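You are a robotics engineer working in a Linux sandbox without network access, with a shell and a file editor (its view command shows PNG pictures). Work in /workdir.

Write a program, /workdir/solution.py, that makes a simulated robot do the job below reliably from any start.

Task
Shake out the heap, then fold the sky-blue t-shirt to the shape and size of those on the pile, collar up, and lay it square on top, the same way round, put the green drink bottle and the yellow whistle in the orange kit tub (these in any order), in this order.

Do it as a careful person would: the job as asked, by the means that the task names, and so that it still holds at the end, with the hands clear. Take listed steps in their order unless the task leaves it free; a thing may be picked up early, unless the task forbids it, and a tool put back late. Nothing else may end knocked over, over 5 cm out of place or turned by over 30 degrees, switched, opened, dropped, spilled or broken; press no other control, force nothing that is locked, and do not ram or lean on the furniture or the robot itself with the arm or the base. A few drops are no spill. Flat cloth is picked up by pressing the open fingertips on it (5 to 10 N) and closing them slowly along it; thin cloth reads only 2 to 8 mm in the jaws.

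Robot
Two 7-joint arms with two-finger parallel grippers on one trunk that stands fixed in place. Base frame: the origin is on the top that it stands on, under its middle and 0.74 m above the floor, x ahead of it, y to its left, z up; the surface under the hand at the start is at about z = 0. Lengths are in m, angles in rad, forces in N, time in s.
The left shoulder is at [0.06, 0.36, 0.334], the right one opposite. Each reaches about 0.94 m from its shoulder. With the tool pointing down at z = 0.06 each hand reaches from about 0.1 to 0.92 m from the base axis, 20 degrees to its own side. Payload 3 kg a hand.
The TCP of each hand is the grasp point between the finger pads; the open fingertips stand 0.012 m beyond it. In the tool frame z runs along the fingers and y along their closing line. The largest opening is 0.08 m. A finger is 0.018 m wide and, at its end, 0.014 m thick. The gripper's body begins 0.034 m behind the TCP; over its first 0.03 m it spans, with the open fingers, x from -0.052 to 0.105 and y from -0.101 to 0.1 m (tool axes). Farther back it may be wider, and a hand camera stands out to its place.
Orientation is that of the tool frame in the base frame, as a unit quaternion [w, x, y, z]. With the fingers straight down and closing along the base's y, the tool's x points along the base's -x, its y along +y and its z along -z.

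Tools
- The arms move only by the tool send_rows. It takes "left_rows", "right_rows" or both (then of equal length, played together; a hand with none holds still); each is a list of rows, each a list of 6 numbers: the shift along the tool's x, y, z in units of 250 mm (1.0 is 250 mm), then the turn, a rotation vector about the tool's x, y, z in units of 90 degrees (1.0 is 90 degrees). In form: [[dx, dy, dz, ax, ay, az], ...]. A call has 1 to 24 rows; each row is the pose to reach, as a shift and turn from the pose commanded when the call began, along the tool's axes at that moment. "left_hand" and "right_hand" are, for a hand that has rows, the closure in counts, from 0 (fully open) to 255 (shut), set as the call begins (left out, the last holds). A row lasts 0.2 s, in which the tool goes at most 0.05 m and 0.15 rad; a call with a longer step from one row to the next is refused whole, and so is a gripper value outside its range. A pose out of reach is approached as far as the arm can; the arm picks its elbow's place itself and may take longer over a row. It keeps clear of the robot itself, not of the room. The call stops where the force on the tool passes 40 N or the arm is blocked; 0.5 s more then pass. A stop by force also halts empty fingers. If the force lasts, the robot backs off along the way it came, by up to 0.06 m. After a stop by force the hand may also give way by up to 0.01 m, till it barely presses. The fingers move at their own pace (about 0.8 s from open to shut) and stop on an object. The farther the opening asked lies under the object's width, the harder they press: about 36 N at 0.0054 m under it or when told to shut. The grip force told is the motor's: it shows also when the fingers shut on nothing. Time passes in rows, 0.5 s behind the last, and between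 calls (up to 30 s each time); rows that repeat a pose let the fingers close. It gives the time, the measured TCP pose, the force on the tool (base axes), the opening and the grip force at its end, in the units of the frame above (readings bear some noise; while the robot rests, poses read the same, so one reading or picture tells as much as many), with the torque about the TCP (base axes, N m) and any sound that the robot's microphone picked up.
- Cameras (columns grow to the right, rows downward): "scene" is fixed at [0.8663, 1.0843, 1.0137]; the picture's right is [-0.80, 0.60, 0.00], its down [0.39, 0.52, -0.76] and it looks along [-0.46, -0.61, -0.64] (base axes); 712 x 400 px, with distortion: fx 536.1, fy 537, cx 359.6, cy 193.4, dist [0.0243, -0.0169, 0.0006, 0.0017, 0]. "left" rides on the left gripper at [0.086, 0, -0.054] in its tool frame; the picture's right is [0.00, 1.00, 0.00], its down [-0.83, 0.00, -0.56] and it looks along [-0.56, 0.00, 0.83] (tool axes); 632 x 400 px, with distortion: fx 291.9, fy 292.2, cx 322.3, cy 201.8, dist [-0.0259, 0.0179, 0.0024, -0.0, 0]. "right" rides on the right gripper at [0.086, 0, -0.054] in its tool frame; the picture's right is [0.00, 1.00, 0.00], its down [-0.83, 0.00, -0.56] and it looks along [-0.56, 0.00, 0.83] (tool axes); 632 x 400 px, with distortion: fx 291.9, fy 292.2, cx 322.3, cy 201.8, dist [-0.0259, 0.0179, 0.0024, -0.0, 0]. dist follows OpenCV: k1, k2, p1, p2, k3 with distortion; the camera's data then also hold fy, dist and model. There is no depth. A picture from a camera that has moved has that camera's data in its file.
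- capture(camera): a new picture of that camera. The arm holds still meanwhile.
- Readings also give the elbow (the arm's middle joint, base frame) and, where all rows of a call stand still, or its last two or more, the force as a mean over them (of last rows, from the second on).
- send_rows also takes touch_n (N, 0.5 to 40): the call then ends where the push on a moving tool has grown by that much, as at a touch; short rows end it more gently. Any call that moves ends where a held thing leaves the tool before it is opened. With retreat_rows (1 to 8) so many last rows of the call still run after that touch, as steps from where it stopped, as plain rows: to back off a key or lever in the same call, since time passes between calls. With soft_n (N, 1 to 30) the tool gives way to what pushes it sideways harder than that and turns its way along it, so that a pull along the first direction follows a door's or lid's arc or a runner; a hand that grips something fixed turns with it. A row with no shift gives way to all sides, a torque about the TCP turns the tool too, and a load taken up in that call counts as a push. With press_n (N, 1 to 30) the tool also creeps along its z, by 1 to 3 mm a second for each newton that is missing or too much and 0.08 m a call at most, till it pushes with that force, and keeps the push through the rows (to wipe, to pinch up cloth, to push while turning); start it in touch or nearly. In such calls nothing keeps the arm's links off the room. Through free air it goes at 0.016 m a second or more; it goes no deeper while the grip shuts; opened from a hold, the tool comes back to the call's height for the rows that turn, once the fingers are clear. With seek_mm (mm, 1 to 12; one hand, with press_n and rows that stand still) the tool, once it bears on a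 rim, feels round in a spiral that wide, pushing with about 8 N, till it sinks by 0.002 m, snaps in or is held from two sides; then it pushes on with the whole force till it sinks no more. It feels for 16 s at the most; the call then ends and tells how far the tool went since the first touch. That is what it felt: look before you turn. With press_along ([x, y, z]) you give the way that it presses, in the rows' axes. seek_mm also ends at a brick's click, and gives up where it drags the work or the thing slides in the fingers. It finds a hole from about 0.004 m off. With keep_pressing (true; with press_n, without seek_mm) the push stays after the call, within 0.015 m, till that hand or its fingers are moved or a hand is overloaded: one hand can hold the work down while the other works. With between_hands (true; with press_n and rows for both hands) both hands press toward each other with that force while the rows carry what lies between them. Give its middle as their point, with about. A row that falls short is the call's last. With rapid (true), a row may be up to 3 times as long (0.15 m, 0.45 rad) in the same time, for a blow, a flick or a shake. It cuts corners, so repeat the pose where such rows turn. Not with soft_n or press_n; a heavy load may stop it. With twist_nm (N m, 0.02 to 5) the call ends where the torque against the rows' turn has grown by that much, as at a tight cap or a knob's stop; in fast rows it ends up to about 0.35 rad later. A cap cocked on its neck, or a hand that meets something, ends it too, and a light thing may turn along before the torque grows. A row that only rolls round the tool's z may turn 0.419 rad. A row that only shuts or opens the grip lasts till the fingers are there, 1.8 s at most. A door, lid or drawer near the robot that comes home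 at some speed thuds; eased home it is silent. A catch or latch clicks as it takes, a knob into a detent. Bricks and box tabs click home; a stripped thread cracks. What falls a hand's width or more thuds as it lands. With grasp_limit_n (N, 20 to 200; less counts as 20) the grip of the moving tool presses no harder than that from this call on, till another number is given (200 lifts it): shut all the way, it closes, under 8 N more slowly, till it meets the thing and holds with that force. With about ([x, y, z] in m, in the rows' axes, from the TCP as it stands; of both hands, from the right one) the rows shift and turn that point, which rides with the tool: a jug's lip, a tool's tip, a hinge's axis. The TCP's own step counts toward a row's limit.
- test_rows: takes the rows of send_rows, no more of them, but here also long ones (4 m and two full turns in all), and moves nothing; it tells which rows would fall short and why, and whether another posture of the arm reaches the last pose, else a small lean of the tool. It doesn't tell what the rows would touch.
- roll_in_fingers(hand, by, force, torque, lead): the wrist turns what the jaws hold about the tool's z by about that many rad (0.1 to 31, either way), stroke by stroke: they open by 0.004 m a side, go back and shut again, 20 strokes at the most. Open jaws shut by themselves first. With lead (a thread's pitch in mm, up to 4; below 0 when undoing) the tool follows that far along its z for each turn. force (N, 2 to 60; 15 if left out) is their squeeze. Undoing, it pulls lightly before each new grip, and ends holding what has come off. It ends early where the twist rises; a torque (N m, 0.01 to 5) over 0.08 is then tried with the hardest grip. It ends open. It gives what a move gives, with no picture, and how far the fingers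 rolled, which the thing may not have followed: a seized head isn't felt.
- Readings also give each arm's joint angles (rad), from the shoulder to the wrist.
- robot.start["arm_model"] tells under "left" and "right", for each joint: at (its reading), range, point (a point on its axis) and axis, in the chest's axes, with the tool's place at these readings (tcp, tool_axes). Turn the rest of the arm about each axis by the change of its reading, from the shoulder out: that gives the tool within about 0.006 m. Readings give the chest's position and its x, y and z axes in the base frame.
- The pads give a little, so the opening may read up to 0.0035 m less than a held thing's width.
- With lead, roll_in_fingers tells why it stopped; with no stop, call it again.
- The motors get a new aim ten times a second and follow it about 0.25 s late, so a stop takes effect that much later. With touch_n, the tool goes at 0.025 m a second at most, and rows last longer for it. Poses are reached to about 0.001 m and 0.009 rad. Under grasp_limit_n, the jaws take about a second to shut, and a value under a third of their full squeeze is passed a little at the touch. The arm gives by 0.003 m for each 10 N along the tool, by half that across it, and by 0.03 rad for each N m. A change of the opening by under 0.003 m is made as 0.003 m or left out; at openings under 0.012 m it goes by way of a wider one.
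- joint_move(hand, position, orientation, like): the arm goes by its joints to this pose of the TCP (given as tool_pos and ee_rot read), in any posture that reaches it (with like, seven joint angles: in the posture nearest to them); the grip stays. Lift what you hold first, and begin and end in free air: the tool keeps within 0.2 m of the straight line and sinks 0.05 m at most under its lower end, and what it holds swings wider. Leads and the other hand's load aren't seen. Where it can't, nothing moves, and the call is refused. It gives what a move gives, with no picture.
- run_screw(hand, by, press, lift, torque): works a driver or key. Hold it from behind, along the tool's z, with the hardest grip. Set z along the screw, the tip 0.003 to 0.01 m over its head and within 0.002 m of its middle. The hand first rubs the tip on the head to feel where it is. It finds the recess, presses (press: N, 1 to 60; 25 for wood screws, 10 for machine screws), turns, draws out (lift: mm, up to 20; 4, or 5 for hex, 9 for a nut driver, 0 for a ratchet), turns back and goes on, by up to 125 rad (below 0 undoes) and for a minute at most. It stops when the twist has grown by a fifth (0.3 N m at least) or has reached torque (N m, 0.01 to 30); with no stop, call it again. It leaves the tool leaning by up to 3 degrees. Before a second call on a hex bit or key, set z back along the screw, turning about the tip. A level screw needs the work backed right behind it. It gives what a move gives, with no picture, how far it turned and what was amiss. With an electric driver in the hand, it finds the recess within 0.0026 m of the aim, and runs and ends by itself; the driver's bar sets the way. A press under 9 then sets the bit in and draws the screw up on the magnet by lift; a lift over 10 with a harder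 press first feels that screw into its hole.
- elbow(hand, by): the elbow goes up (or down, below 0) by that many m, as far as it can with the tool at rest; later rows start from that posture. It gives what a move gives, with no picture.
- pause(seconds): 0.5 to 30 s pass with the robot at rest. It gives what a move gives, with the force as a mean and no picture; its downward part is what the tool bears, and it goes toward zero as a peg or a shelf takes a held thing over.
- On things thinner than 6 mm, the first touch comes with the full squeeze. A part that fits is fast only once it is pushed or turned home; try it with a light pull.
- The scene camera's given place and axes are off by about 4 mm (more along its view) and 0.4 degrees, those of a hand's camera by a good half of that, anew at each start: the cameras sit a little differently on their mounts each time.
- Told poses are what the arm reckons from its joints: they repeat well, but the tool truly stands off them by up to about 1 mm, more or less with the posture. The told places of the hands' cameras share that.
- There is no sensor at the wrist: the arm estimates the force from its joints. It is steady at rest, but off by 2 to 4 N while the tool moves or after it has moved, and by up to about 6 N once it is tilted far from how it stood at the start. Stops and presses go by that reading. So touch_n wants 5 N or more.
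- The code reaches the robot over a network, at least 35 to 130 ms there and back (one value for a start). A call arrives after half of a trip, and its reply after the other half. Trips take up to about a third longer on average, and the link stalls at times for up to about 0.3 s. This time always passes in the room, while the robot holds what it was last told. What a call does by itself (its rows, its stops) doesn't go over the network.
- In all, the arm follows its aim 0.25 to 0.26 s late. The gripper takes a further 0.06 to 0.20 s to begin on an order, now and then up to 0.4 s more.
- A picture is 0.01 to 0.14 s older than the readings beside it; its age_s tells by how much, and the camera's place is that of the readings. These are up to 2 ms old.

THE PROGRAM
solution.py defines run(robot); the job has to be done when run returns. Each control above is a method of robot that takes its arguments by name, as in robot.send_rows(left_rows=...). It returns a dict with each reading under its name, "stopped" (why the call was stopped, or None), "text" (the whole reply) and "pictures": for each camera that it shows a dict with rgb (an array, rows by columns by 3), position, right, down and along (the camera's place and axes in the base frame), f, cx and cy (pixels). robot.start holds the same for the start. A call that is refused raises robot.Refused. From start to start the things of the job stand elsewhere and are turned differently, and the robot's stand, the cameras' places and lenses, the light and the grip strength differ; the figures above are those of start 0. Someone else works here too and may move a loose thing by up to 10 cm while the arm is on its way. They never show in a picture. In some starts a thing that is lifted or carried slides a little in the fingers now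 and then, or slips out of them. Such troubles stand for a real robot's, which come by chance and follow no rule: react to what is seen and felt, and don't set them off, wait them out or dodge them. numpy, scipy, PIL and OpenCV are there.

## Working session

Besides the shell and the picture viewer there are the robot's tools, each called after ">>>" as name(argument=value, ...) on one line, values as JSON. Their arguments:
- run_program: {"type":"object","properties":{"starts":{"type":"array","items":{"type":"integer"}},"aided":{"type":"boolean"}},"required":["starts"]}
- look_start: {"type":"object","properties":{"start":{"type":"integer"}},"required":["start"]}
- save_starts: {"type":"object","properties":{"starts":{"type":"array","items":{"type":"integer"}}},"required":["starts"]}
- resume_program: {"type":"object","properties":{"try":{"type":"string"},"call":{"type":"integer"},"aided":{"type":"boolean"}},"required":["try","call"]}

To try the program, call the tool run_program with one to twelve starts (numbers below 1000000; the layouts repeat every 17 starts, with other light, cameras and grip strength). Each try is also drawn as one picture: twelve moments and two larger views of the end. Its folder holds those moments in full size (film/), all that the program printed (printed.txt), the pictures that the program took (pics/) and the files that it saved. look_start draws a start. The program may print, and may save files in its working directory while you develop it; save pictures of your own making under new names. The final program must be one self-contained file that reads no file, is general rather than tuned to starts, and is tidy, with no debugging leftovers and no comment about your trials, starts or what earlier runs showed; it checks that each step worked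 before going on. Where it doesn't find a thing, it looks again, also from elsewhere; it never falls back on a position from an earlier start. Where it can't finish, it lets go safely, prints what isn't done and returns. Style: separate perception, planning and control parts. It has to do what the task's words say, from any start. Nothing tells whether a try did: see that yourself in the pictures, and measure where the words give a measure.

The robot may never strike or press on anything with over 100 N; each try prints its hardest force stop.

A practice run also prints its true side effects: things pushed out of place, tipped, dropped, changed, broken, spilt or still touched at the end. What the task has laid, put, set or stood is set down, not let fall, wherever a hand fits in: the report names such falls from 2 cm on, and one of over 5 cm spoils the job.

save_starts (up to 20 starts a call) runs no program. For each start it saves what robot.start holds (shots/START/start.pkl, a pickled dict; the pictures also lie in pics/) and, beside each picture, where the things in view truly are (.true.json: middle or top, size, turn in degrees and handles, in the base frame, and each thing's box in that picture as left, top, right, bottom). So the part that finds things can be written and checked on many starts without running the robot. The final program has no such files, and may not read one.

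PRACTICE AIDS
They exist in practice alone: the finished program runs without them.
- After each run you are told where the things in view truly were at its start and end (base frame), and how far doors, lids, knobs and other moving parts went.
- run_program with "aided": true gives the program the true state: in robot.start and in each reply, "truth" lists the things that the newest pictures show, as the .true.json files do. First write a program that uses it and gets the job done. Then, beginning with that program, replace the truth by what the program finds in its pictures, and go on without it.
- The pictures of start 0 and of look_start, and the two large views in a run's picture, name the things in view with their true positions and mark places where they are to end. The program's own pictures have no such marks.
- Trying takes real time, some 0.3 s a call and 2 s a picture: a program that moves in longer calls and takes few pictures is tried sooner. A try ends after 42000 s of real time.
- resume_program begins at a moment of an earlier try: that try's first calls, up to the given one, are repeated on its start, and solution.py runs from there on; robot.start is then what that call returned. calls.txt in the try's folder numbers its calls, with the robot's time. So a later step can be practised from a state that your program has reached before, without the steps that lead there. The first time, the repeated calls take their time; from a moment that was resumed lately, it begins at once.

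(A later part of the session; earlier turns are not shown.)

```bash
cd /workdir; cat dev/src/3_kit.py; wc -l dev/src/*.py
```

```text
# --- The kit ---

# `frame` has its origin where the thing is grasped, at height z, and `along` toward cap or mouthpiece.
# `round` tells that it is round there, seen from above.
Item = namedtuple("Item", "frame z round")
RING = toward(np.linspace(0, 2 * np.pi, 24, endpoint=False)).T


def fit_solid(view, blob, solid, guesses):
    """The frame in which a solid (points: across, along, z) shows the blob's hull, and the misfit."""
    seen = (blob.outline @ RING.T).max(0)
    scale = ((view.origin[2] - blob.top.z) / (view.origin[2] - solid[:, 2]))[:, None]

    def misfit(q):
        shown = view.origin[:2] + scale * (Frame(q[:2], q[2]).world(solid[:, :2]) - view.origin[:2])
        return (shown @ RING.T).max(0) - seen

    best = min((least_squares(misfit, np.r_[blob.centre, angle], loss="soft_l1", f_scale=0.002, x_scale=[1, 1, 10])
                for angle in guesses), key=lambda fit: fit.cost)
    return Frame(best.x[:2], wrap(best.x[2])), float(np.mean(np.abs(best.fun)))


def find_tub(view, near):
    """The tub's frame; `along` runs its long way."""
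    top = view.top(near, 0.24, TUB_RIM)
    blob = top.blob(top.mask("orange"), 0.008, bridge=0.012, smooth=0.004)
    if blob is None or not blob.whole:
        return None
    corners = centred_rectangle(TUB_SIZE - 0.024)
    rim = (corners[:, None] + 0.012 * RING).reshape(-1, 2)
    solid = np.array([at(p, z) for p in rim for z in (TUB_FLOOR, TUB_RIM)])
    frame, misfit = fit_solid(view, blob, solid, [long_axis(blob)])
    return frame if misfit < 0.005 else None


def support_under(view, point):
    """The height of what a standing thing stands on: the table or a board."""
    top = view.top(point, 0.045, BOARD_TOP)
    return BOARD_TOP if top.mask("wood").sum() > 0.35 * top.mask("table").sum() else 0.0


def find_bottle(view, near):
    top = view.top(near, 0.24, 0.05)
    green = top.mask("green")
    close = ndimage.distance_transform_edt(~ndimage.binary_opening(green)) * top.cell < 0.06
    blob = top.blob(green | (top.mask("white") & close), 0.002, bridge=0.008, smooth=0.005)
    if blob is None or not blob.whole or (green & blob.patch).sum() * top.cell ** 2 < 1e-4:
        return None
    rings = np.array([[*(radius * spoke), height] for height, radius in BOTTLE_PROFILE for spoke in RING])
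    upright, upright_misfit = fit_solid(view, blob, rings + [0, 0, BOARD_TOP / 2], [0.0])
    lying, lying_misfit = fit_solid(view, blob, rings[:, [0, 2, 1]] + [0, -BOTTLE_MIDDLE, BOTTLE_RADIUS],
                                    long_axis(blob) + np.array([0, np.pi]))
    if min(upright_misfit, lying_misfit) > 0.008:
        return None
    if upright_misfit < lying_misfit:
        return Item(Frame(upright.origin, 0.0), support_under(view, upright.origin) + BOTTLE_CAP, True)
    return Item(lying, BOTTLE_RADIUS, False)


def find_whistle(view, near):
    top = view.top(near, 0.22, 0.016, 0.001)
    blob = top.blob(top.mask("yellow"), 2.5e-4, bridge=0.004, smooth=0.004)
    if blob is None or not blob.whole:
        return None
    depth = ndimage.distance_transform_edt(blob.patch)
    chamber = top.xy[depth > 0.85 * depth.max()].mean(0)
    axis = np.linalg.eigh(np.cov(blob.points.T))[1][:, 1]
    return Item(Frame(chamber, bearing(axis * np.sign(axis @ (blob.centre - chamber) + 1e-9))), 0.016, True)


def spot_in_tub(view, near, z, materials):
    """Where a picture shows one of the materials inside the tub, at about that height; or None."""
    tub = find_tub(view, near)
    if tub is None:
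        return None
    top = view.top(tub.origin, 0.11, z)
    inside = (np.abs(tub.local(top.xy)) < TUB_SIZE / 2 - 0.01).all(-1)
    shown = ndimage.binary_opening(inside & top.any_of(materials), iterations=2)
    return top.xy[shown].mean(0) if shown.sum() * top.cell ** 2 > 2.5e-4 else None


def shows_at(view, point, z, materials):
    """Whether a picture shows one of the materials at a place."""
    return view.top(point, 0.006, z, 0.001).any_of(materials).mean() > 0.5


   137 dev/src/0_head.py
   393 dev/src/1_perception.py
    90 dev/src/2_map.py
    86 dev/src/3_kit.py
   509 dev/src/4_planning.py
   340 dev/src/5_control.py
   453 dev/src/6_job.py
  2008 total
```

```bash
cd /workdir; cat dev/src/6_job.py
```

```text
# =============================================================================
# The job
# =============================================================================

Kit = namedtuple("Kit", "name materials least_area find widths opening z_in_tub")
BOTTLE = Kit("bottle", ("green", "white"), 2e-4, find_bottle, (0.03, 0.062), FULL_GAP, TUB_RIM)
WHISTLE = Kit("whistle", ("yellow",), 1.5e-4, find_whistle, (0.008, 0.052), 0.046, 0.025)


class Eyes:
    """Looks for the things, from other places too if need be."""

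    ASIDE = ((0, 0), (-0.04, 0.05), (0.04, -0.05))

    def __init__(self, arms):
        self.arms, self.table = arms, None

    def survey(self, shift=(0, 0)):
        cameras = {"left": (0.33, 0.36, 0.62), "right": (0.33, -0.30, 0.62)}
        self.arms.travel({hand: eye_waypoint(hand, np.add(cameras[hand], at(shift, 0))) for hand in HANDS}, FULL_GAP)
        self.table = TableMap([self.arms.picture(hand) for hand in HANDS])

    def _search(self, name, material, least_area, inspect, near=None):
        """Find a thing on the map, then inspect it from close by."""
        for attempt, shift in enumerate(self.ASIDE * 2):
            if attempt:
                self.survey(shift)
            spot = self.table.spot(material, least_area) if near is None or attempt else near
            found = None if spot is None else inspect(spot + shift)
            if found is not None:
                return found
        raise Trouble(f"the {name} cannot be found")

    def pile(self, near=None):
        return self._search("pile", "white", 0.008, lambda spot: find_pile(self.arms.look(spot, 0.45), spot), near)

    def pile_middle(self, near):
        for shift in self.ASIDE:
            middle = find_pile_middle(self.arms.look(near + shift, 0.45), near)
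            if middle is not None:
                return middle
        raise Trouble("the pile cannot be found")

    def tub(self):
        return self._search("tub", "orange", 0.004, lambda spot: find_tub(self.arms.look(spot, 0.45), spot))

    def item(self, kit, near=None):
        return self._search(kit.name, kit.materials[0], kit.least_area,
                            lambda spot: kit.find(self.arms.look(spot, 0.42), spot), near)

    def shirt(self, near=None, height=0.66, z=0.003):
        def inspect(spot):
            shirt = find_shirt(self.arms.look(spot, height), spot, z)
            if shirt is None or not shirt.whole:
                if self.arms.free_fingers(self.table.middle):
                    spot = self.table.middle
                elif shirt is not None:
                    spot = self.table.within(shirt.centre, 0.08)
                shirt = find_shirt(self.arms.look(spot, height + 0.06), spot, z)
            return shirt if shirt is not None and shirt.whole else None

        return self._search("shirt", "shirt", 0.008, inspect, near)


class PileWork:
    """Pushes the pile's board within reach of both hands, and back to where it stood."""

    def __init__(self, arms, eyes):
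        self.arms, self.eyes = arms, eyes
        self.box, self.home = eyes.pile(), None

    def working_frame(self):
        return self.box.frame.shifted(*plan_pile_shift(self.eyes.table, self.box.frame))

    def bring(self):
        for _ in range(6):
            self.box = self.eyes.pile(self.box.frame.origin)
            self.home = self.home or self.box.frame
            shift = plan_pile_shift(self.eyes.table, self._board())
            if not shift.any():
                return self.box
            self._push(shift * ([0, 1] if shift[1] else [1, 0]))
        raise Trouble("the pile does not come within reach of both hands")

    def put_back(self):
        if self.home is None:
            return
        # A board that stood right by an arm's base is not pushed quite as close to it again.
        from_base = min((self.home.origin - shoulder for shoulder in SHOULDER.values()), key=norm)
        aim = self.home.origin + unit(from_base) * np.clip(0.3 - norm(from_base), 0, 0.012)
        for attempt in range(8):
            off, shift = (self._board().local(point) for point in (self.home.origin, aim))
            if norm(off) < (0.02 if attempt < 3 else 0.035):
                return
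            if self._push(shift * ([1, 0] if abs(shift[0]) >= min(0.015, abs(shift[1])) else [0, 1])):
                self._note(self.eyes.pile_middle(self.box.frame.origin))
            elif norm(off) < 0.035:
                return
        raise Trouble("the pile's board cannot be pushed back")

    def _board(self):
        return Frame(self.box.frame.origin, self.home.angle)

    def _note(self, middle):
        self.box = Box(Frame(middle, self.box.frame.angle), self.box.size)

    def _push(self, step):
        """False if the hand did not get to the board."""
        pushed = self.arms.push(*plan_push(self._board(), step))
        if pushed is not None:
            self._note(self._board().world(step * pushed))
        return pushed is not None


class ShirtWork:
    """Shakes out, folds and stacks the shirt."""

    def __init__(self, arms, eyes, pile):
        self.arms, self.eyes, self.pile = arms, eyes, pile
        self.table = eyes.table
        self.way_round = pile.working_frame()
        self.site = plan_folding_site(self.table, self.way_round)
        self.lays_left, self.shaken = 40, False
        self.misses = 0             # pinches in a row that got no cloth
        self.holds = None           # where the hands let go of the shirt, if both laid it last
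        self.folded = None          # the frame of the shirt, once it is folded

    def do(self):
        for attempts_left in (3, 2, 1, 0):
            try:
                self.fold(*self.spread())
                self.stack()
                return
            except Spoilt as spoilt:
                if not attempts_left:
                    raise Trouble(f"the shirt does not come out neatly ({spoilt})") from None
                print("Starting on the shirt again, as", spoilt)
                if self.folded is not None:
                    self._unfold()
                self.pile.put_back()
                self.eyes.survey()

    # --- Spreading ---

    def spread(self):
        """Get the shirt to lie flat, back up, on the folding site."""
        near, tidyings, self.holds, self.misses = None, 0, None, 0
        while self.lays_left:
            self.lays_left -= 1
            shirt = self.eyes.shirt(near, 0.66 if self.shaken else 0.45)
            corners, near = find_hem(shirt) if self.shaken and self.misses < 2 else None, None
            if corners is not None:
                hem = hem_frame(corners)
                front_up = shows_print(shirt, hem)
                frame = None if front_up else fit_flat_shirt(shirt, hem)
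                if frame is not None and self._on_site(frame):
                    return frame, shirt
                tidyings += 1
                near = self._tidy(shirt, corners, front_up, tidyings)
            if near is None:
                near = self._shake_out(shirt)
        raise Trouble("the shirt does not come to lie flat")

    def _on_site(self, frame):
        return np.abs(frame.world(SHIRT_BODY) - self.site.world(SHIRT_BODY)).max() < 0.045

    def _tidy(self, shirt, corners, front_up, count):
        """Lay a shirt whose hem shows by the hem or by a side; returns where it then lies, or None."""
        if count % 8 == 0:
            return None
        # A side that is turned under stays so while the shirt is held there, and falls out if it hangs down.
        turned_under = count >= 3 and count % 2 == 1 and norm(corners[1] - corners[0]) < 2 * HEM_HALF - 0.02
        near = None
        if turned_under or count % 8 == 5:
            near = self._lay_by_side(shirt, corners, [fuller_side(shirt, hem_frame(corners))], front_up)
        if near is None and not front_up:
            near = self._lay_by_hem(corners)
        return self._lay_by_side(shirt, corners, (-1, 1), front_up) if near is None else near

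    def _shake_out(self, shirt):
        """Shake the shirt out by two of its corners; returns where it then lies."""
        pairs = lowest_corner_pairs(shirt, self.holds) if self.holds else [farthest_corners(shirt)]
        depth = CORNER_DEPTHS[self.misses % len(CORNER_DEPTHS)]
        grasps = [shared(*(corner_grasp(self.table, corner, depth) for corner in pair)) for pair in pairs]
        grasps = [points for points in grasps if grasp_margin(self.table, points, free_turns(points)) > 0]
        if not grasps or self.misses > 2:
            return self._drag(shirt, pairs[0][:1] if self.holds else pairs[0], depth)
        points = grasps[self.misses % len(grasps)]
        site = plan_first_site(self.table, self.way_round)
        apart = min(pair_line(points)[2], 0.4), WIDEST_SPAN
        stages = plan_lay(self.table, points, free_turns(points), SLEEVE_LAY, hands_across(site), site, apart, 0.03)
        if not self._pinch_both(stages[0], HEAP_GAP):
            return shirt.centre
        self._hang_and_lay(list(points), *stages[1:])
        self.arms.let_go(HANDS)
        self.shaken = True
        return site.world([0, 0.16])

    def _drag(self, shirt, corners, depth):
        """Draw the shirt into the open by one of the corners, or by any other if those will not do."""
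        margin, hand, way = plan_heap_drag(self.table, corners, depth)
        if margin < 0 or self.misses > 4:
            others = shirt_corners(shirt)
            margin, hand, way = plan_heap_drag(self.table, others[self.misses % 2::2] if self.misses else others, depth)
        held = margin > -0.01 and self.arms.pinch({hand: way[0]}, HEAP_GAP) and self.arms.move({hand: way[1:]})
        self.arms.let_go([hand])
        self.misses, self.holds = 0 if held else self.misses + 1, None
        return way[-4][:2] if held else shirt.centre

    def _lay_by_hem(self, corners):
        """Lay the shirt on the folding site by its hem; returns where it then lies, or None if out of reach."""
        hem, hands = hem_frame(corners), hands_across(self.site)
        sides = dict(zip(hands, (-1, 1)))
        inward = {hand: -side * hem.across for hand, side in sides.items()}
        points = {hand: edge_grasp(self.table, corner + CORNER_INSET * hem.along, inward[hand])
                  for hand, corner in zip(hands, corners)}
        if grasp_margin(self.table, points, ABREAST) < -0.02:
            return None
        apart = pair_line(points)[2] + max(2 * HEM_HALF - 0.012 - norm(corners[1] - corners[0]), 0)
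        stages = plan_lay(self.table, points, ABREAST, HEM_LAY, hands, self.site, (apart, apart), LAY_END_Z)
        if not self._pinch_both(stages[0], PINCH_GAP, inward):
            return hem.world([0, 0.2])
        self._hang_and_lay(hands, *stages[1:])
        self.arms.comb_off({hand: side * self.site.across for hand, side in sides.items()})
        return self.site.world([0, 0.2])

    def _lay_by_side(self, shirt, corners, sides, front_up):
        """Turn the shirt over or round by one of the sides; returns where it then lies, or None if out of reach."""
        hem = hem_frame(corners)
        plan = plan_side_lay(self.table, self.way_round, hem, sides, front_up)
        if plan is None:
            return None
        side, hands, lay, site = plan
        inward, armpit = -side * hem.across, shirt.nearest_inside(hem.world(SIDE_LAYS[side].holds[1]), 0.015)
        edges = corners[(side + 1) // 2] + CORNER_INSET * hem.along, armpit - pinch_depth() * inward
        points = {hand: edge_grasp(self.table, edge, inward) for hand, edge in zip(hands, edges)}
        apart = pair_line(points)[2]
        stages = plan_lay(self.table, points, FACING + (np.pi,), lay, hands, site, (apart, apart), LAY_END_Z)
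        if not self._pinch_both(stages[0], PINCH_GAP, dict.fromkeys(hands, inward)):
            return hem.world([0, 0.2])
        self._hang_and_lay(hands, *stages[1:])
        self.arms.comb_off(dict.fromkeys(hands, site.world(lay.travel) - site.origin))
        return site.world([0, 0.18])

    def _pinch_both(self, ways, *how):
        """Both hands take cloth where their ways begin, or neither does."""
        held = self.arms.pinch({hand: way[0] for hand, way in ways.items()}, *how)
        if not held:
            self.arms.let_go(HANDS)
        self.misses = 0 if held else self.misses + 1
        return held

    def _hang_and_lay(self, hands, lift, stretch, lay):
        """Lift the held shirt, draw it taut, shake it and lay it; what has slipped is trailed down too."""
        arms = self.arms
        lifted = arms.move(lift, FAST) and arms.holds(HANDS)
        if lifted and norm(stretch["left"][0] - lift["left"][-1]) > 0.005:
            arms.move(stretch, 0.025, touch_n=6)
            lay = narrowed(lay, norm(arms.place["left"][:2] - arms.place["right"][:2]) - 0.018)
        else:
            lay = narrowed(lay, norm(lift["left"][-1][:2] - lift["right"][-1][:2]))
        if not (lifted and arms.move(lay, [FAST] * 5 + [LAY_SPEED, STEADY])):
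            if not arms.move({hand: way[-2:] for hand, way in lay.items()}):
                arms.set_down(HANDS)
        self.holds = [arms.place[hand][:2] for hand in hands]

    # --- Folding ---

    def fold(self, frame, shirt):
        """Fold both sides in and the collar end over the hem."""
        crease = self.pile.box.size[0] / 2 - SIDE_BEND
        for side, layers in zip((1, -1), FLAP_LAYERS):
            ways = plan_side_fold(self.table, frame, side, side_points(self.table, shirt, frame, side), crease, layers)
            self._turn_over([ways] * 2, PINCH_GAP, -side * frame.across, LIGHT_GIVE)
            self.arms.comb_off(dict.fromkeys(HANDS, -side * frame.across), FLAP_COMB, FLAP_CLIMB)
            shirt = self.eyes.shirt(frame.world([0, 0.2]), z=0.005)
            frame = fit_folded_side(shirt, frame, side * (crease + 0.002))
            if frame is None or np.percentile(side * frame.local(shirt.points)[:, 0], 99.8) > crease + 0.025:
                raise Spoilt("a side is not folded in")
        strip = bounding_box(shirt, frame.angle)
        shoulders, crease = end_points(shirt, strip), strip.size[1] / 2 - CROSS_CREASE
        if shoulders is None:
            raise Spoilt("the shoulders are not square")
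        choices = [plan_cross_fold(strip.frame, shoulders, crease, pitch) for pitch in CLOSE_PITCHES]
        self._turn_over(choices, THICK_GAP, -strip.frame.along, FIRM_GIVE)
        self.arms.let_go(HANDS)
        self.folded = strip.frame.shifted(0, crease - CROSS_CREASE / 2)

    def _turn_over(self, choices, gap, direction, give):
        """Turn a flap over on the first of the ways at whose start the hands get hold of it."""
        for ways in choices:
            if self._pinch_both(ways, gap, dict.fromkeys(ways, direction), give):
                break
        else:
            raise Spoilt("an edge does not come into the fingers")
        if not self.arms.move({hand: way[1:] for hand, way in ways.items()}, FOLD_SPEED):
            self.arms.set_down(ways)
            raise Spoilt("an edge has slipped out of the fingers")

    # --- Stacking ---

    def stack(self):
        """Put the folded shirt on the pile, and check how it lies."""
        pile = self.pile.bring()
        if not any(self._carry_to(pile, pitch) for pitch in CLOSE_PITCHES + CLOSE_PITCHES[1:]):
            raise Spoilt("the fold does not stay in the fingers")
        self.folded = pile.frame
        fault = stack_fault(self.eyes.shirt(pile.frame.origin, 0.45, PILE_TOP + 0.012), pile)
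        if fault:
            raise Spoilt(fault)

    def _carry_to(self, pile, pitch):
        """Hang the shirt by the corners of its fold and trail it down on the pile. True if the hands got there."""
        arms, shirt = self.arms, self.eyes.shirt(self.folded.origin, 0.42, 0.008)
        package = bounding_box(shirt, self.folded.angle)
        edges, self.folded = end_points(shirt, package), package.frame
        if edges is None or np.abs(package.size - [pile.size[0], CROSS_CREASE - 0.015]).max() > 0.04:
            raise Spoilt("the last fold is askew")
        ways = plan_carry(self.table, package.frame, edges, pile, pitch)
        if not self._pinch_both(ways, CARRY_GAP, dict.fromkeys(HANDS, -package.frame.along), FIRM_GIVE):
            return False
        speeds = [0.15] + [STEADY] * 4 + [0.15, CARRY_SPEED, 0.08]
        if arms.move({hand: way[1:] for hand, way in ways.items()}, speeds):
            arms.let_go(HANDS)
        else:
            arms.set_down(HANDS)
        return all(norm(arms.place[hand][:2] - way[-1][:2]) < 0.05 for hand, way in ways.items())

    def _unfold(self):
        """Take the folded shirt up by its collar, from the table or the pile, and let it down in the open."""
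        pile = self.pile.box
        for attempt in range(5):
            shirt = self.eyes.shirt(self.folded.origin, 0.45, PILE_TOP / 2)
            collar = shirt.nearest_inside(self.folded.world([0, -0.13]), 0.025)
            on_pile = np.all(np.abs(pile.frame.local(collar)) < pile.size / 2 + 0.02)
            choices = plan_unfoldings(self.table.with_pile(pile.frame), collar)[attempt:]
            hand, way = self.arms.feasible(choices, lambda way: [way[0] + UP, *way[1:4]]) or choices[0]
            held = self.arms.pinch({hand: way[0]}, HEAP_GAP, give=FIRM_GIVE, support=PILE_TOP * on_pile)
            lifted = held and self.arms.move({hand: way[1:4]})
            if lifted:
                self.arms.move({hand: way[4:]}, [FAST] * 4 + [LAY_SPEED])
            self.arms.set_down([hand])
            if lifted:
                self.shaken, self.folded = False, None
                return
        raise Trouble("the shirt cannot be taken up again")


class KitWork:
    """Clears the bottle out of the way, and packs the tub."""

    def __init__(self, arms, eyes):
        self.arms, self.eyes = arms, eyes

    def park_bottle(self):
        """Set the bottle aside, so that neither the hands nor the shirt can knock it over."""
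        table, tub = self.eyes.table, self.eyes.tub()
        spots = [(table.spot(material, area), distance) for material, area, distance in
                 (("yellow", 1.5e-4, 0.18), ("white", 0.008, 0.6), ("shirt", 0.008, 0.4))]
        keep_off = [(tub.origin, 0.16)] + [(spot, distance) for spot, distance in spots if spot is not None]
        for _ in range(7):
            bottle = self.eyes.item(BOTTLE)
            place = plan_parking(table, bottle.frame.origin, tub.origin, keep_off)
            parked = norm(bottle.frame.origin - place) < 0.05
            done = parked or self._transfer(BOTTLE, bottle, tub, any_way_round(place), 0.0)
            self.eyes.survey()
            if done:
                return
        raise Trouble("the bottle cannot be moved out of the way")

    def pack(self):
        self._put_in_tub(BOTTLE, self._put_in_tub(WHISTLE, None))

    def _put_in_tub(self, kit, whistle):
        """Returns where in the tub the thing is."""
        for attempt in range(9):
            self.eyes.survey()
            tub = self.eyes.tub()
            item = self.eyes.item(kit)
            if np.all(np.abs(tub.local(item.frame.origin)) < TUB_SIZE / 2 - 0.005):
                return item.frame.origin
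            # What cannot be taken straight to the tub, or has twice failed to be, is set in the open first.
            places = tub_places(tub, item, whistle)
            done = None if attempt % 3 == 2 else self._transfer(kit, item, tub, places, TUB_FLOOR)
            if done is None:
                self._transfer(kit, item, tub, any_way_round(self.eyes.table.middle), 0.0)
            elif done:
                spot = spot_in_tub(self.arms.look(tub.origin, 0.45), tub.origin, kit.z_in_tub, kit.materials)
                if spot is not None:
                    return spot
        raise Trouble(f"the {kit.name} does not get into the tub")

    def _transfer(self, kit, item, tub, places, floor):
        """Take a thing to one of the places. True if it was held all the way, None if no hand can do it."""
        arms = self.arms
        transfer = arms.feasible(plan_transfers(self.eyes.table, tub, item, kit.opening, places),
                                 lambda way: [way[0] + UP, way[0], way[0] + UP, way[1] + UP, way[1]])
        if transfer is None:
            return None
        hand, (grasp, release) = transfer
        arms.hover({hand: grasp}, kit.opening)
        arms.lift_elbow(hand)
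        if not shows_at(arms.picture(hand), grasp[:2], item.z, kit.materials):
            return False
        arms.move({hand: [np.r_[grasp[:2], max(grasp[2] + 0.03, TUB_RIM + TIP + 0.006), grasp[3:]]]})
        if arms.feel_down(hand, *((item.z,) if kit is BOTTLE else (TIP - 0.002, 0.012))):
            arms.move({hand: [arms.shifted(hand, rise=0.003)]})
        arms.squeeze([hand], 0.0)
        width, grasp = arms.gap(hand), arms.place[hand]
        release[2] = floor + grasp[2]
        placed = self._holds(hand, kit) and self._carry(hand, release)
        if not placed and self._holds(hand, kit) and not self._carry(hand, grasp):
            arms.feel_down(hand, grasp[2] - BOARD_TOP)
        arms.squeeze([hand], width + 0.009 if self._holds(hand, kit) else kit.opening, rows=4)
        arms.move({hand: [arms.shifted(hand, rise=0.07)]})
        return placed

    def _holds(self, hand, kit):
        return kit.widths[0] < self.arms.gap(hand) < kit.widths[1]

    def _carry(self, hand, goal):
        """Carry the held thing just over the tub's rim, and feel its way down. True if it got there."""
        arms = self.arms
        over = goal + [0, 0, TUB_RIM, 0, 0]
        if not arms.move({hand: arms.route(hand, over, over[2] + 0.012)}):
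            return False
        arms.feel_down(hand, goal[2] - 0.018)
        return arms.place[hand][2] < goal[2] + 0.024 and arms.gap(hand) > 0.005


def run(robot):
    arms = Arms(robot)
    eyes = Eyes(arms)
    kit = KitWork(arms, eyes)
    left_to_do = ["the shirt is not folded neatly on the pile", "the pile may be out of its place",
                  "the bottle and the whistle are not both in the tub"]
    try:
        eyes.survey()
        kit.park_bottle()
        pile = PileWork(arms, eyes)
        try:
            ShirtWork(arms, eyes, pile).do()
            left_to_do.pop(0)
        finally:
            arms.set_down([hand for hand in HANDS if arms.holds([hand])])
            pile.put_back()
            left_to_do.pop(-2)
        kit.pack()
    except (Trouble, ValueError, robot.Refused) as trouble:
        print(f"Not done, since {trouble}: " + "; ".join(left_to_do))
        arms.set_down(HANDS)
    arms.travel({}, FULL_GAP, insist=False)
```

```bash
cd /workdir; cat dev/src/5_control.py
```

```text
# =============================================================================
# Control
# =============================================================================

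ROW_TIME = 0.2
FAST, STEADY, SLOW, CREEP = 0.48, 0.22, 0.1, 0.01       # m/s
REST_POSTURE = [-0.23, -0.6, 0.0, 2.1, 0.0, 0.7, -0.23]


def floats(values):
    return [float(value) for value in values]


def upright_axes(yaw, pitch):
    return Rotation.from_euler("ZY", [yaw, -pitch]).as_matrix() @ np.diag([-1.0, 1.0, -1.0])


def wrist_distance(hand, point, axes):
    """How far the wrist is from its shoulder with the tool in that pose."""
    arm = point - FLANGE * axes[:, 2] - at(SHOULDER[hand], SHOULDER_Z)
    return norm(arm - 0.088 * unit(arm - axes[:, 2] * (arm @ axes[:, 2])))


def attitude(hand, way_point):
    """The tool's axes at a waypoint, leaning in or out only as far as the arm's reach asks."""
    point, (yaw, pitch) = way_point[:3], way_point[3:]
    upright = upright_axes(yaw, pitch)
    axis = np.cross(at(unit(point[:2] - SHOULDER[hand]), 0), [0, 0, 1.0])

    def leaning(lean):
        axes = Rotation.from_rotvec(axis * lean).as_matrix() @ upright
        flange = point - FLANGE * axes[:, 2]
        return axes, wrist_distance(hand, point, axes), norm(flange[:2] - SHOULDER[other(hand)])

    lean, (axes, wrist, room) = 0.0, leaning(0.0)
    while (wrist > WRIST_REACH[1] or room < SHOULDER_ROOM - 0.02) and lean < 0.9:
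        lean += 0.01
        axes, wrist, room = leaning(lean)
    # A hand that is pitched to push keeps both fingertips level while it is near the table.
    least = -0.6 if abs(pitch) < 0.25 else max(-0.6, 8 * (0.02 - point[2]))
    while wrist < WRIST_REACH[0] and lean > least and point[2] < 0.36:
        lean -= 0.01
        axes, wrist, room = leaning(lean)
    return axes


def fingertip_dip(hand, way_point, gap):
    """How much lower than those of an upright hand the fingertips reach at a waypoint."""
    return np.abs(attitude(hand, way_point)[2]) @ [0.009, gap / 2 + 0.014, TIP] - TIP


def eye_waypoint(hand, camera, yaw=0.0, lean=0.17):
    """The waypoint that puts the hand's camera at a place, looking down and `lean` ahead."""
    point = np.asarray(camera) - upright_axes(yaw, lean - CAMERA_TILT) @ CAMERA_PLACE
    return within_wrist(hand, [waypoint(point, point[2], yaw, lean - CAMERA_TILT)])[0][0]


class Arms:
    """Moves the two hands along waypoints and takes their pictures."""

    def __init__(self, robot):
        self.robot, self.reading = robot, robot.start
        self.casts, self.aim, self.place = {}, {}, {}
        for hand in HANDS:
            self._adopt(hand)

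    def pose(self, hand):
        w, x, y, z = self.reading[hand + "_ee_rot"]
        return np.array(self.reading[hand + "_tool_pos"], float), Rotation.from_quat([x, y, z, w]).as_matrix()

    def gap(self, hand):
        return self.reading[hand + "_finger_gap"]

    def _adopt(self, hand):
        """Carry on from where the hand really is."""
        point, axes = self.aim[hand] = self.pose(hand)
        yaw = bearing(axes[:2, 1]) - np.pi / 2
        pitch = np.arctan2(axes[:2, 2] @ toward(yaw), -axes[2, 2])
        self.place[hand] = within_wrist(hand, [waypoint(point, point[2], yaw, pitch)])[0][0]

    def _poses(self, ways, speeds):
        """Row by row, the waypoint and the pose of each hand."""
        rapid = max(speeds) > 0.245
        most_turn = 0.32 if rapid else 0.13
        place, pose, rows = {h: self.place[h] for h in ways}, {h: self.aim[h] for h in ways}, []
        for k, speed in enumerate(speeds):
            steps = {h: ways[h][k] - place[h] for h in ways}
            if k < len(speeds) - 1 and all(not step.any() for step in steps.values()):
                continue
            count = max(int(np.ceil(max(norm(s[:3]) / (speed * ROW_TIME), norm(s[3:]) / most_turn, 1) - 1e-6))
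                        for s in steps.values())
            for i in range(1, count + 1):
                mid = {h: place[h] + steps[h] * i / count for h in ways}
                turns = {h: Rotation.from_matrix(pose[h][1].T @ attitude(h, mid[h])).as_rotvec() for h in ways}
                parts = max(int(np.ceil(max(norm(turn) / (1.1 * most_turn), 1))) for turn in turns.values())
                for t in np.arange(1, parts + 1) / parts:
                    rows.append({h: (mid[h], (pose[h][0] + t * (mid[h][:3] - pose[h][0]),
                                              pose[h][1] @ Rotation.from_rotvec(t * turns[h]).as_matrix()))
                                 for h in ways})
                pose = {h: rows[-1][h][1] for h in ways}
            place = {h: ways[h][k] for h in ways}
        return rows, rapid

    def _row(self, hand, pose):
        point, axes = self.aim[hand]
        turn = Rotation.from_matrix(axes.T @ pose[1]).as_rotvec()
        return floats(np.r_[axes.T @ (pose[0] - point) / 0.25, turn / (np.pi / 2)])

    def move(self, ways, speed=STEADY, gap=None, **options):
        """Follow the ways, one speed for all or one for each leg. True if the hands got there."""
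        ways = {hand: np.array(way, float) for hand, way in ways.items()}
        rows, rapid = self._poses(ways, np.broadcast_to(speed, len(next(iter(ways.values())))))
        if rapid:
            options["rapid"] = True
        for first in range(0, len(rows), 24):
            chunk = rows[first:first + 24]
            for hand in ways:
                options[hand + "_rows"] = [self._row(hand, row[hand][1]) for row in chunk]
                if gap is not None:
                    options[hand + "_hand"] = int(round(255 * (1 - gap / FULL_GAP)))
            self.reading = self.robot.send_rows(**options)
            arrived = not self.reading["stopped"] and all(self._is_at(h, chunk[-1][h][1]) for h in ways)
            for hand in ways:
                self.place[hand], self.aim[hand] = chunk[-1][hand]
                if not arrived or "press_n" in options:
                    self._adopt(hand)
            if not arrived:
                return False
        return True

    def _is_at(self, hand, pose):
        point, axes = self.pose(hand)
        return norm(point - pose[0]) < 0.012 and Rotation.from_matrix(axes.T @ pose[1]).magnitude() < 0.06

    def _can_follow(self, hand, way):
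        """Whether the robot says that the hand alone can follow the way from where it is."""
        rows, _ = self._poses({hand: np.array(way)}, [0.7] * len(way))
        chosen = [rows[int(k)] for k in np.linspace(0, len(rows) - 1, min(len(rows), 24))]
        try:
            reply = self.robot.test_rows(**{hand + "_rows": [self._row(hand, row[hand][1]) for row in chosen]})
        except self.robot.Refused:
            return False
        return "fall short" not in reply["text"]

    def feasible(self, choices, stations):
        """The first choice (hand, way) whose stations, a function of the way, a resting hand can follow; or None."""
        self.travel({})
        tried = dict.fromkeys(HANDS, 0)
        for hand, way in choices:
            tried[hand] += 1
            if tried[hand] <= 8 and self._can_follow(hand, stations(way)):
                return hand, way
        return None

    def shifted(self, hand, offset=(0, 0), rise=0.0):
        return self.place[hand] + np.r_[offset, rise, 0, 0]

    def raised(self, hand, z=SAFE_Z):
        return self.shifted(hand, rise=max(z - self.place[hand][2], 0))

    def route(self, hand, goal, height=SAFE_Z):
        """Up, round the arm's own base, over the goal and down to it."""
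        start, over = self.raised(hand, height), np.r_[goal[:2], max(goal[2], height), goal[3:]]
        between = start + np.array([[0.33], [0.67]]) * (over - start)
        radii = [norm(w[:2] - SHOULDER[hand]) for w in (start, over)]
        for w in between:
            outward = w[:2] - SHOULDER[hand]
            w[:2] = SHOULDER[hand] + unit(outward) * max(norm(outward), min(*radii, 0.4))
        return np.array([start, *between, over, goal])

    def travel(self, goals, gap=None, insist=True):
        """Take empty hands to waypoints, over everything on the table; a hand with none goes to rest."""
        def go(hands):
            return self.move({hand: self.route(hand, goals[hand]) for hand in hands}, FAST, gap)

        resting = {hand: self.rest_waypoint(hand) for hand in HANDS if hand not in goals}
        goals = {**{h: w for h, w in resting.items() if norm(w - self.place[h]) > 0.02}, **goals}
        for hand in HANDS:
            if np.abs(self.reading[hand + "_joint angles"])[[0, 2]].max() > 1.9:
                self._unwind(hand)
        if not goals or go(list(goals)):
            return
        for attempt in range(2):
            if all([go([hand]) for hand in goals]):
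                return
            for hand in HANDS:
                self._unwind(hand)
        if insist:
            raise Trouble("the hands cannot get to where they are needed")

    def _unwind(self, hand):
        """Take an empty hand to its rest, with the elbow straight up."""
        rest = self.rest_waypoint(hand)
        if not self.move({hand: [self.raised(hand, 0.25)]}, FAST):
            outward = unit(self.place[hand][:2] - SHOULDER[hand])
            self.move({hand: [self.shifted(hand, 0.08 * outward, 0.06), self.shifted(hand, 0.1 * outward, 0.2)]})
        if not self._repose(hand, rest, REST_POSTURE):
            self.move({hand: self.route(hand, rest)}, FAST)

    def lift_elbow(self, hand):
        """Where the upper arm has swung far round, bring the elbow back over the hand."""
        joints, place = self.reading[hand + "_joint angles"], self.place[hand]
        if abs(joints[2]) > 1.0 and joints[1] < 0 and within_wrist(hand, [place])[1] > 0.5:
            outward, mirror = bearing(place[:2] - SHOULDER[hand]), -SIDE[hand]
            self._repose(hand, place, [mirror * outward, 0, 0, 2.3, 0, 0.8, mirror * (outward - place[3])])

    def _repose(self, hand, goal, posture):
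        """Go to a waypoint by the joints, into about that posture."""
        axes = attitude(hand, goal)
        x, y, z, w = Rotation.from_matrix(axes).as_quat()
        try:
            self.reading = self.robot.joint_move(hand=hand, position=floats(goal[:3]),
                                                 orientation=floats((w, x, y, z)), like=floats(posture))
        except self.robot.Refused:
            return False
        if not self._is_at(hand, (goal[:3], axes)):
            self._adopt(hand)
            return False
        self.place[hand], self.aim[hand] = goal, (goal[:3], axes)
        return True

    def rest_waypoint(self, hand):
        return waypoint((0.36, 0.43 * SIDE[hand]), 0.5, 0.0)

    def picture(self, hand):
        view = View(self.robot.capture(camera=hand)["pictures"][hand], self.casts.get(hand))
        self.casts[hand] = view.cast
        return view

    def look(self, point, height):
        """A picture of a place from above, or from as near to that as an arm gets."""
        hand = "left" if point[1] > 0 else "right"
        outward = point[:2] - SHOULDER[hand]
        if outward[0] < 0.15 and SIDE[hand] * outward[1] > 0.15:
            yaw, ahead = bearing(outward), 0.0
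        else:
            yaw, ahead = 0.0, max(0.27 - point[0], -0.03)
        for ahead in ahead - np.arange(0, 0.3, 0.02):
            eye = eye_waypoint(hand, at(point[:2] + ahead * toward(yaw), height), yaw, 0.13 - np.arctan(ahead / height))
            if wrist_distance(hand, eye[:3], upright_axes(*eye[3:])) < WRIST_REACH[1]:
                break
        self.travel({hand: eye}, FULL_GAP, insist=False)
        return self.picture(hand)

    def free_fingers(self, spot):
        """Shake off over a spot whatever cloth still hangs from the two lifted hands. True if there was any."""
        snagged = False
        for hand in HANDS:
            for _ in range(4):
                self.move({hand: [self.raised(hand, 0.52) * [1, 1, 1, 1, 0]]}, FAST, FULL_GAP)
                if not cloth_on_fingers(self.picture(hand)):
                    break
                snagged = True
                self.travel({hand: waypoint(spot, 0.5, 0.0)}, insist=False)
                for gap in (0.02, FULL_GAP, 0.02):
                    self.move({hand: [waypoint(spot, z, yaw) for z, yaw in ((0.6, 0.3), (0.36, -0.3)) * 2]}, 0.7, gap)
        return snagged

    def squeeze(self, hands, gap, shifts=None, rows=5, **options):
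        """Set the opening while the hands creep by their shifts."""
        shifts = shifts or {}
        creep = np.minimum(np.arange(1, rows + 1) / 2, 1)
        ways = {hand: [self.shifted(hand, t * shifts.get(hand, np.zeros(2)) + 1e-4 * (k % 2))
                       for k, t in enumerate(creep)] for hand in hands}
        return self.move(ways, STEADY, gap, **options)

    def hover(self, starts, gap):
        self.travel({hand: np.r_[w[:2], max(w[2] + 0.09, 0.13), w[3:]] for hand, w in starts.items()}, gap)

    def pinch(self, grips, gap, inward=None, give=LIGHT_GIVE, support=0.0):
        """Press the open fingertips on cloth and close them, ending at the waypoints `grips`.

        With `inward`, the inner finger stands still while the outer one sweeps the edge up to it.
        """
        shifts = {hand: inward[hand] * gap / 2 if inward else np.zeros(2) for hand in grips}
        starts = {hand: np.r_[w[:2] - shifts[hand], support + PINCH_Z, w[3:]] for hand, w in grips.items()}
        floors = {hand: w[2] + fingertip_dip(hand, w, gap) for hand, w in starts.items()}
        thickest = 0.02 if inward else 0.04
        self.hover(starts, gap)
        if len(grips) == 1 or norm(starts["left"][:2] - starts["right"][:2]) > 0.2:
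            for hand in grips:
                self.lift_elbow(hand)
        down = {hand: [np.r_[w[:2], floors[hand] + give - LIGHT_GIVE + rise, w[3:]] for rise in (0.05, 0.02, 0.007, 0)]
                for hand, w in starts.items()}
        self.move(down, [STEADY, 0.15, 0.05, CREEP])
        if any(self.pose(hand)[0][2] > floors[hand] + thickest for hand in grips):
            return False
        for _ in range(3):
            rises = {hand: max(self.pose(hand)[0][2] - give, floors[hand]) - self.place[hand][2] for hand in grips}
            if max(np.abs(list(rises.values()))) < 0.001:
                break
            self.move({hand: [self.shifted(hand, rise=rise)] for hand, rise in rises.items()}, 0.012)
        if not self.squeeze(grips, 0.0, shifts) or any(self.gap(hand) > 0.02 for hand in grips):
            self.squeeze(grips, 0.0, rows=3)
        return self.holds(grips)

    def holds(self, hands):
        return all(0.0012 < self.gap(hand) < 0.025 for hand in hands)

    def comb_off(self, directions, length=COMB_LENGTH, climb=0.0):
        """Open a little and stroke on low, so that the pinched edge is laid out, then lift."""
        stroke = (0.001, 0), (0.005, 0), (length, climb), (length + 0.008, climb + 0.02)
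        ways = {hand: [self.shifted(hand, direction * run, rise) for run, rise in stroke]
                for hand, direction in directions.items()}
        self.move(ways, [STEADY, STEADY, SLOW, STEADY], COMB_GAP)

    def let_go(self, hands):
        self.squeeze(hands, 0.04, rows=3)
        self.move({hand: [self.shifted(hand, rise=0.05)] for hand in hands})

    def set_down(self, hands):
        """Bring whatever the hands still hold down to the table and let go of it."""
        if not hands:
            return
        for hand in hands:
            if 0.0012 < self.gap(hand) < 0.062 and self.place[hand][2] > 0.1:
                self.move({hand: [self.shifted(hand, rise=0.1 - self.place[hand][2])]})
        self.let_go(hands)

    def feel_down(self, hand, z, speed=0.025):
        """Lower the hand slowly until it touches something, but not below z."""
        drop = self.place[hand][2] - z
        self.move({hand: [self.shifted(hand, rise=-drop)]}, speed, touch_n=6)
        return bool(self.reading["stopped"])

    def push(self, hand, way):
        """Come down with open fingers where the way starts and push along it.

        False if something was in the way, None if the hand does not get there.
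        """
        start, end = way
        try:
            self.hover({hand: start}, FULL_GAP)
        except Trouble:
            return None
        pushed = not self.feel_down(hand, start[2]) and self.move({hand: [end]}, 0.06)
        back = unit(start[:2] - end[:2])
        self.move({hand: [self.shifted(hand, 0.008 * back, 0.004), self.shifted(hand, 0.012 * back, 0.1)]})
        return pushed
```

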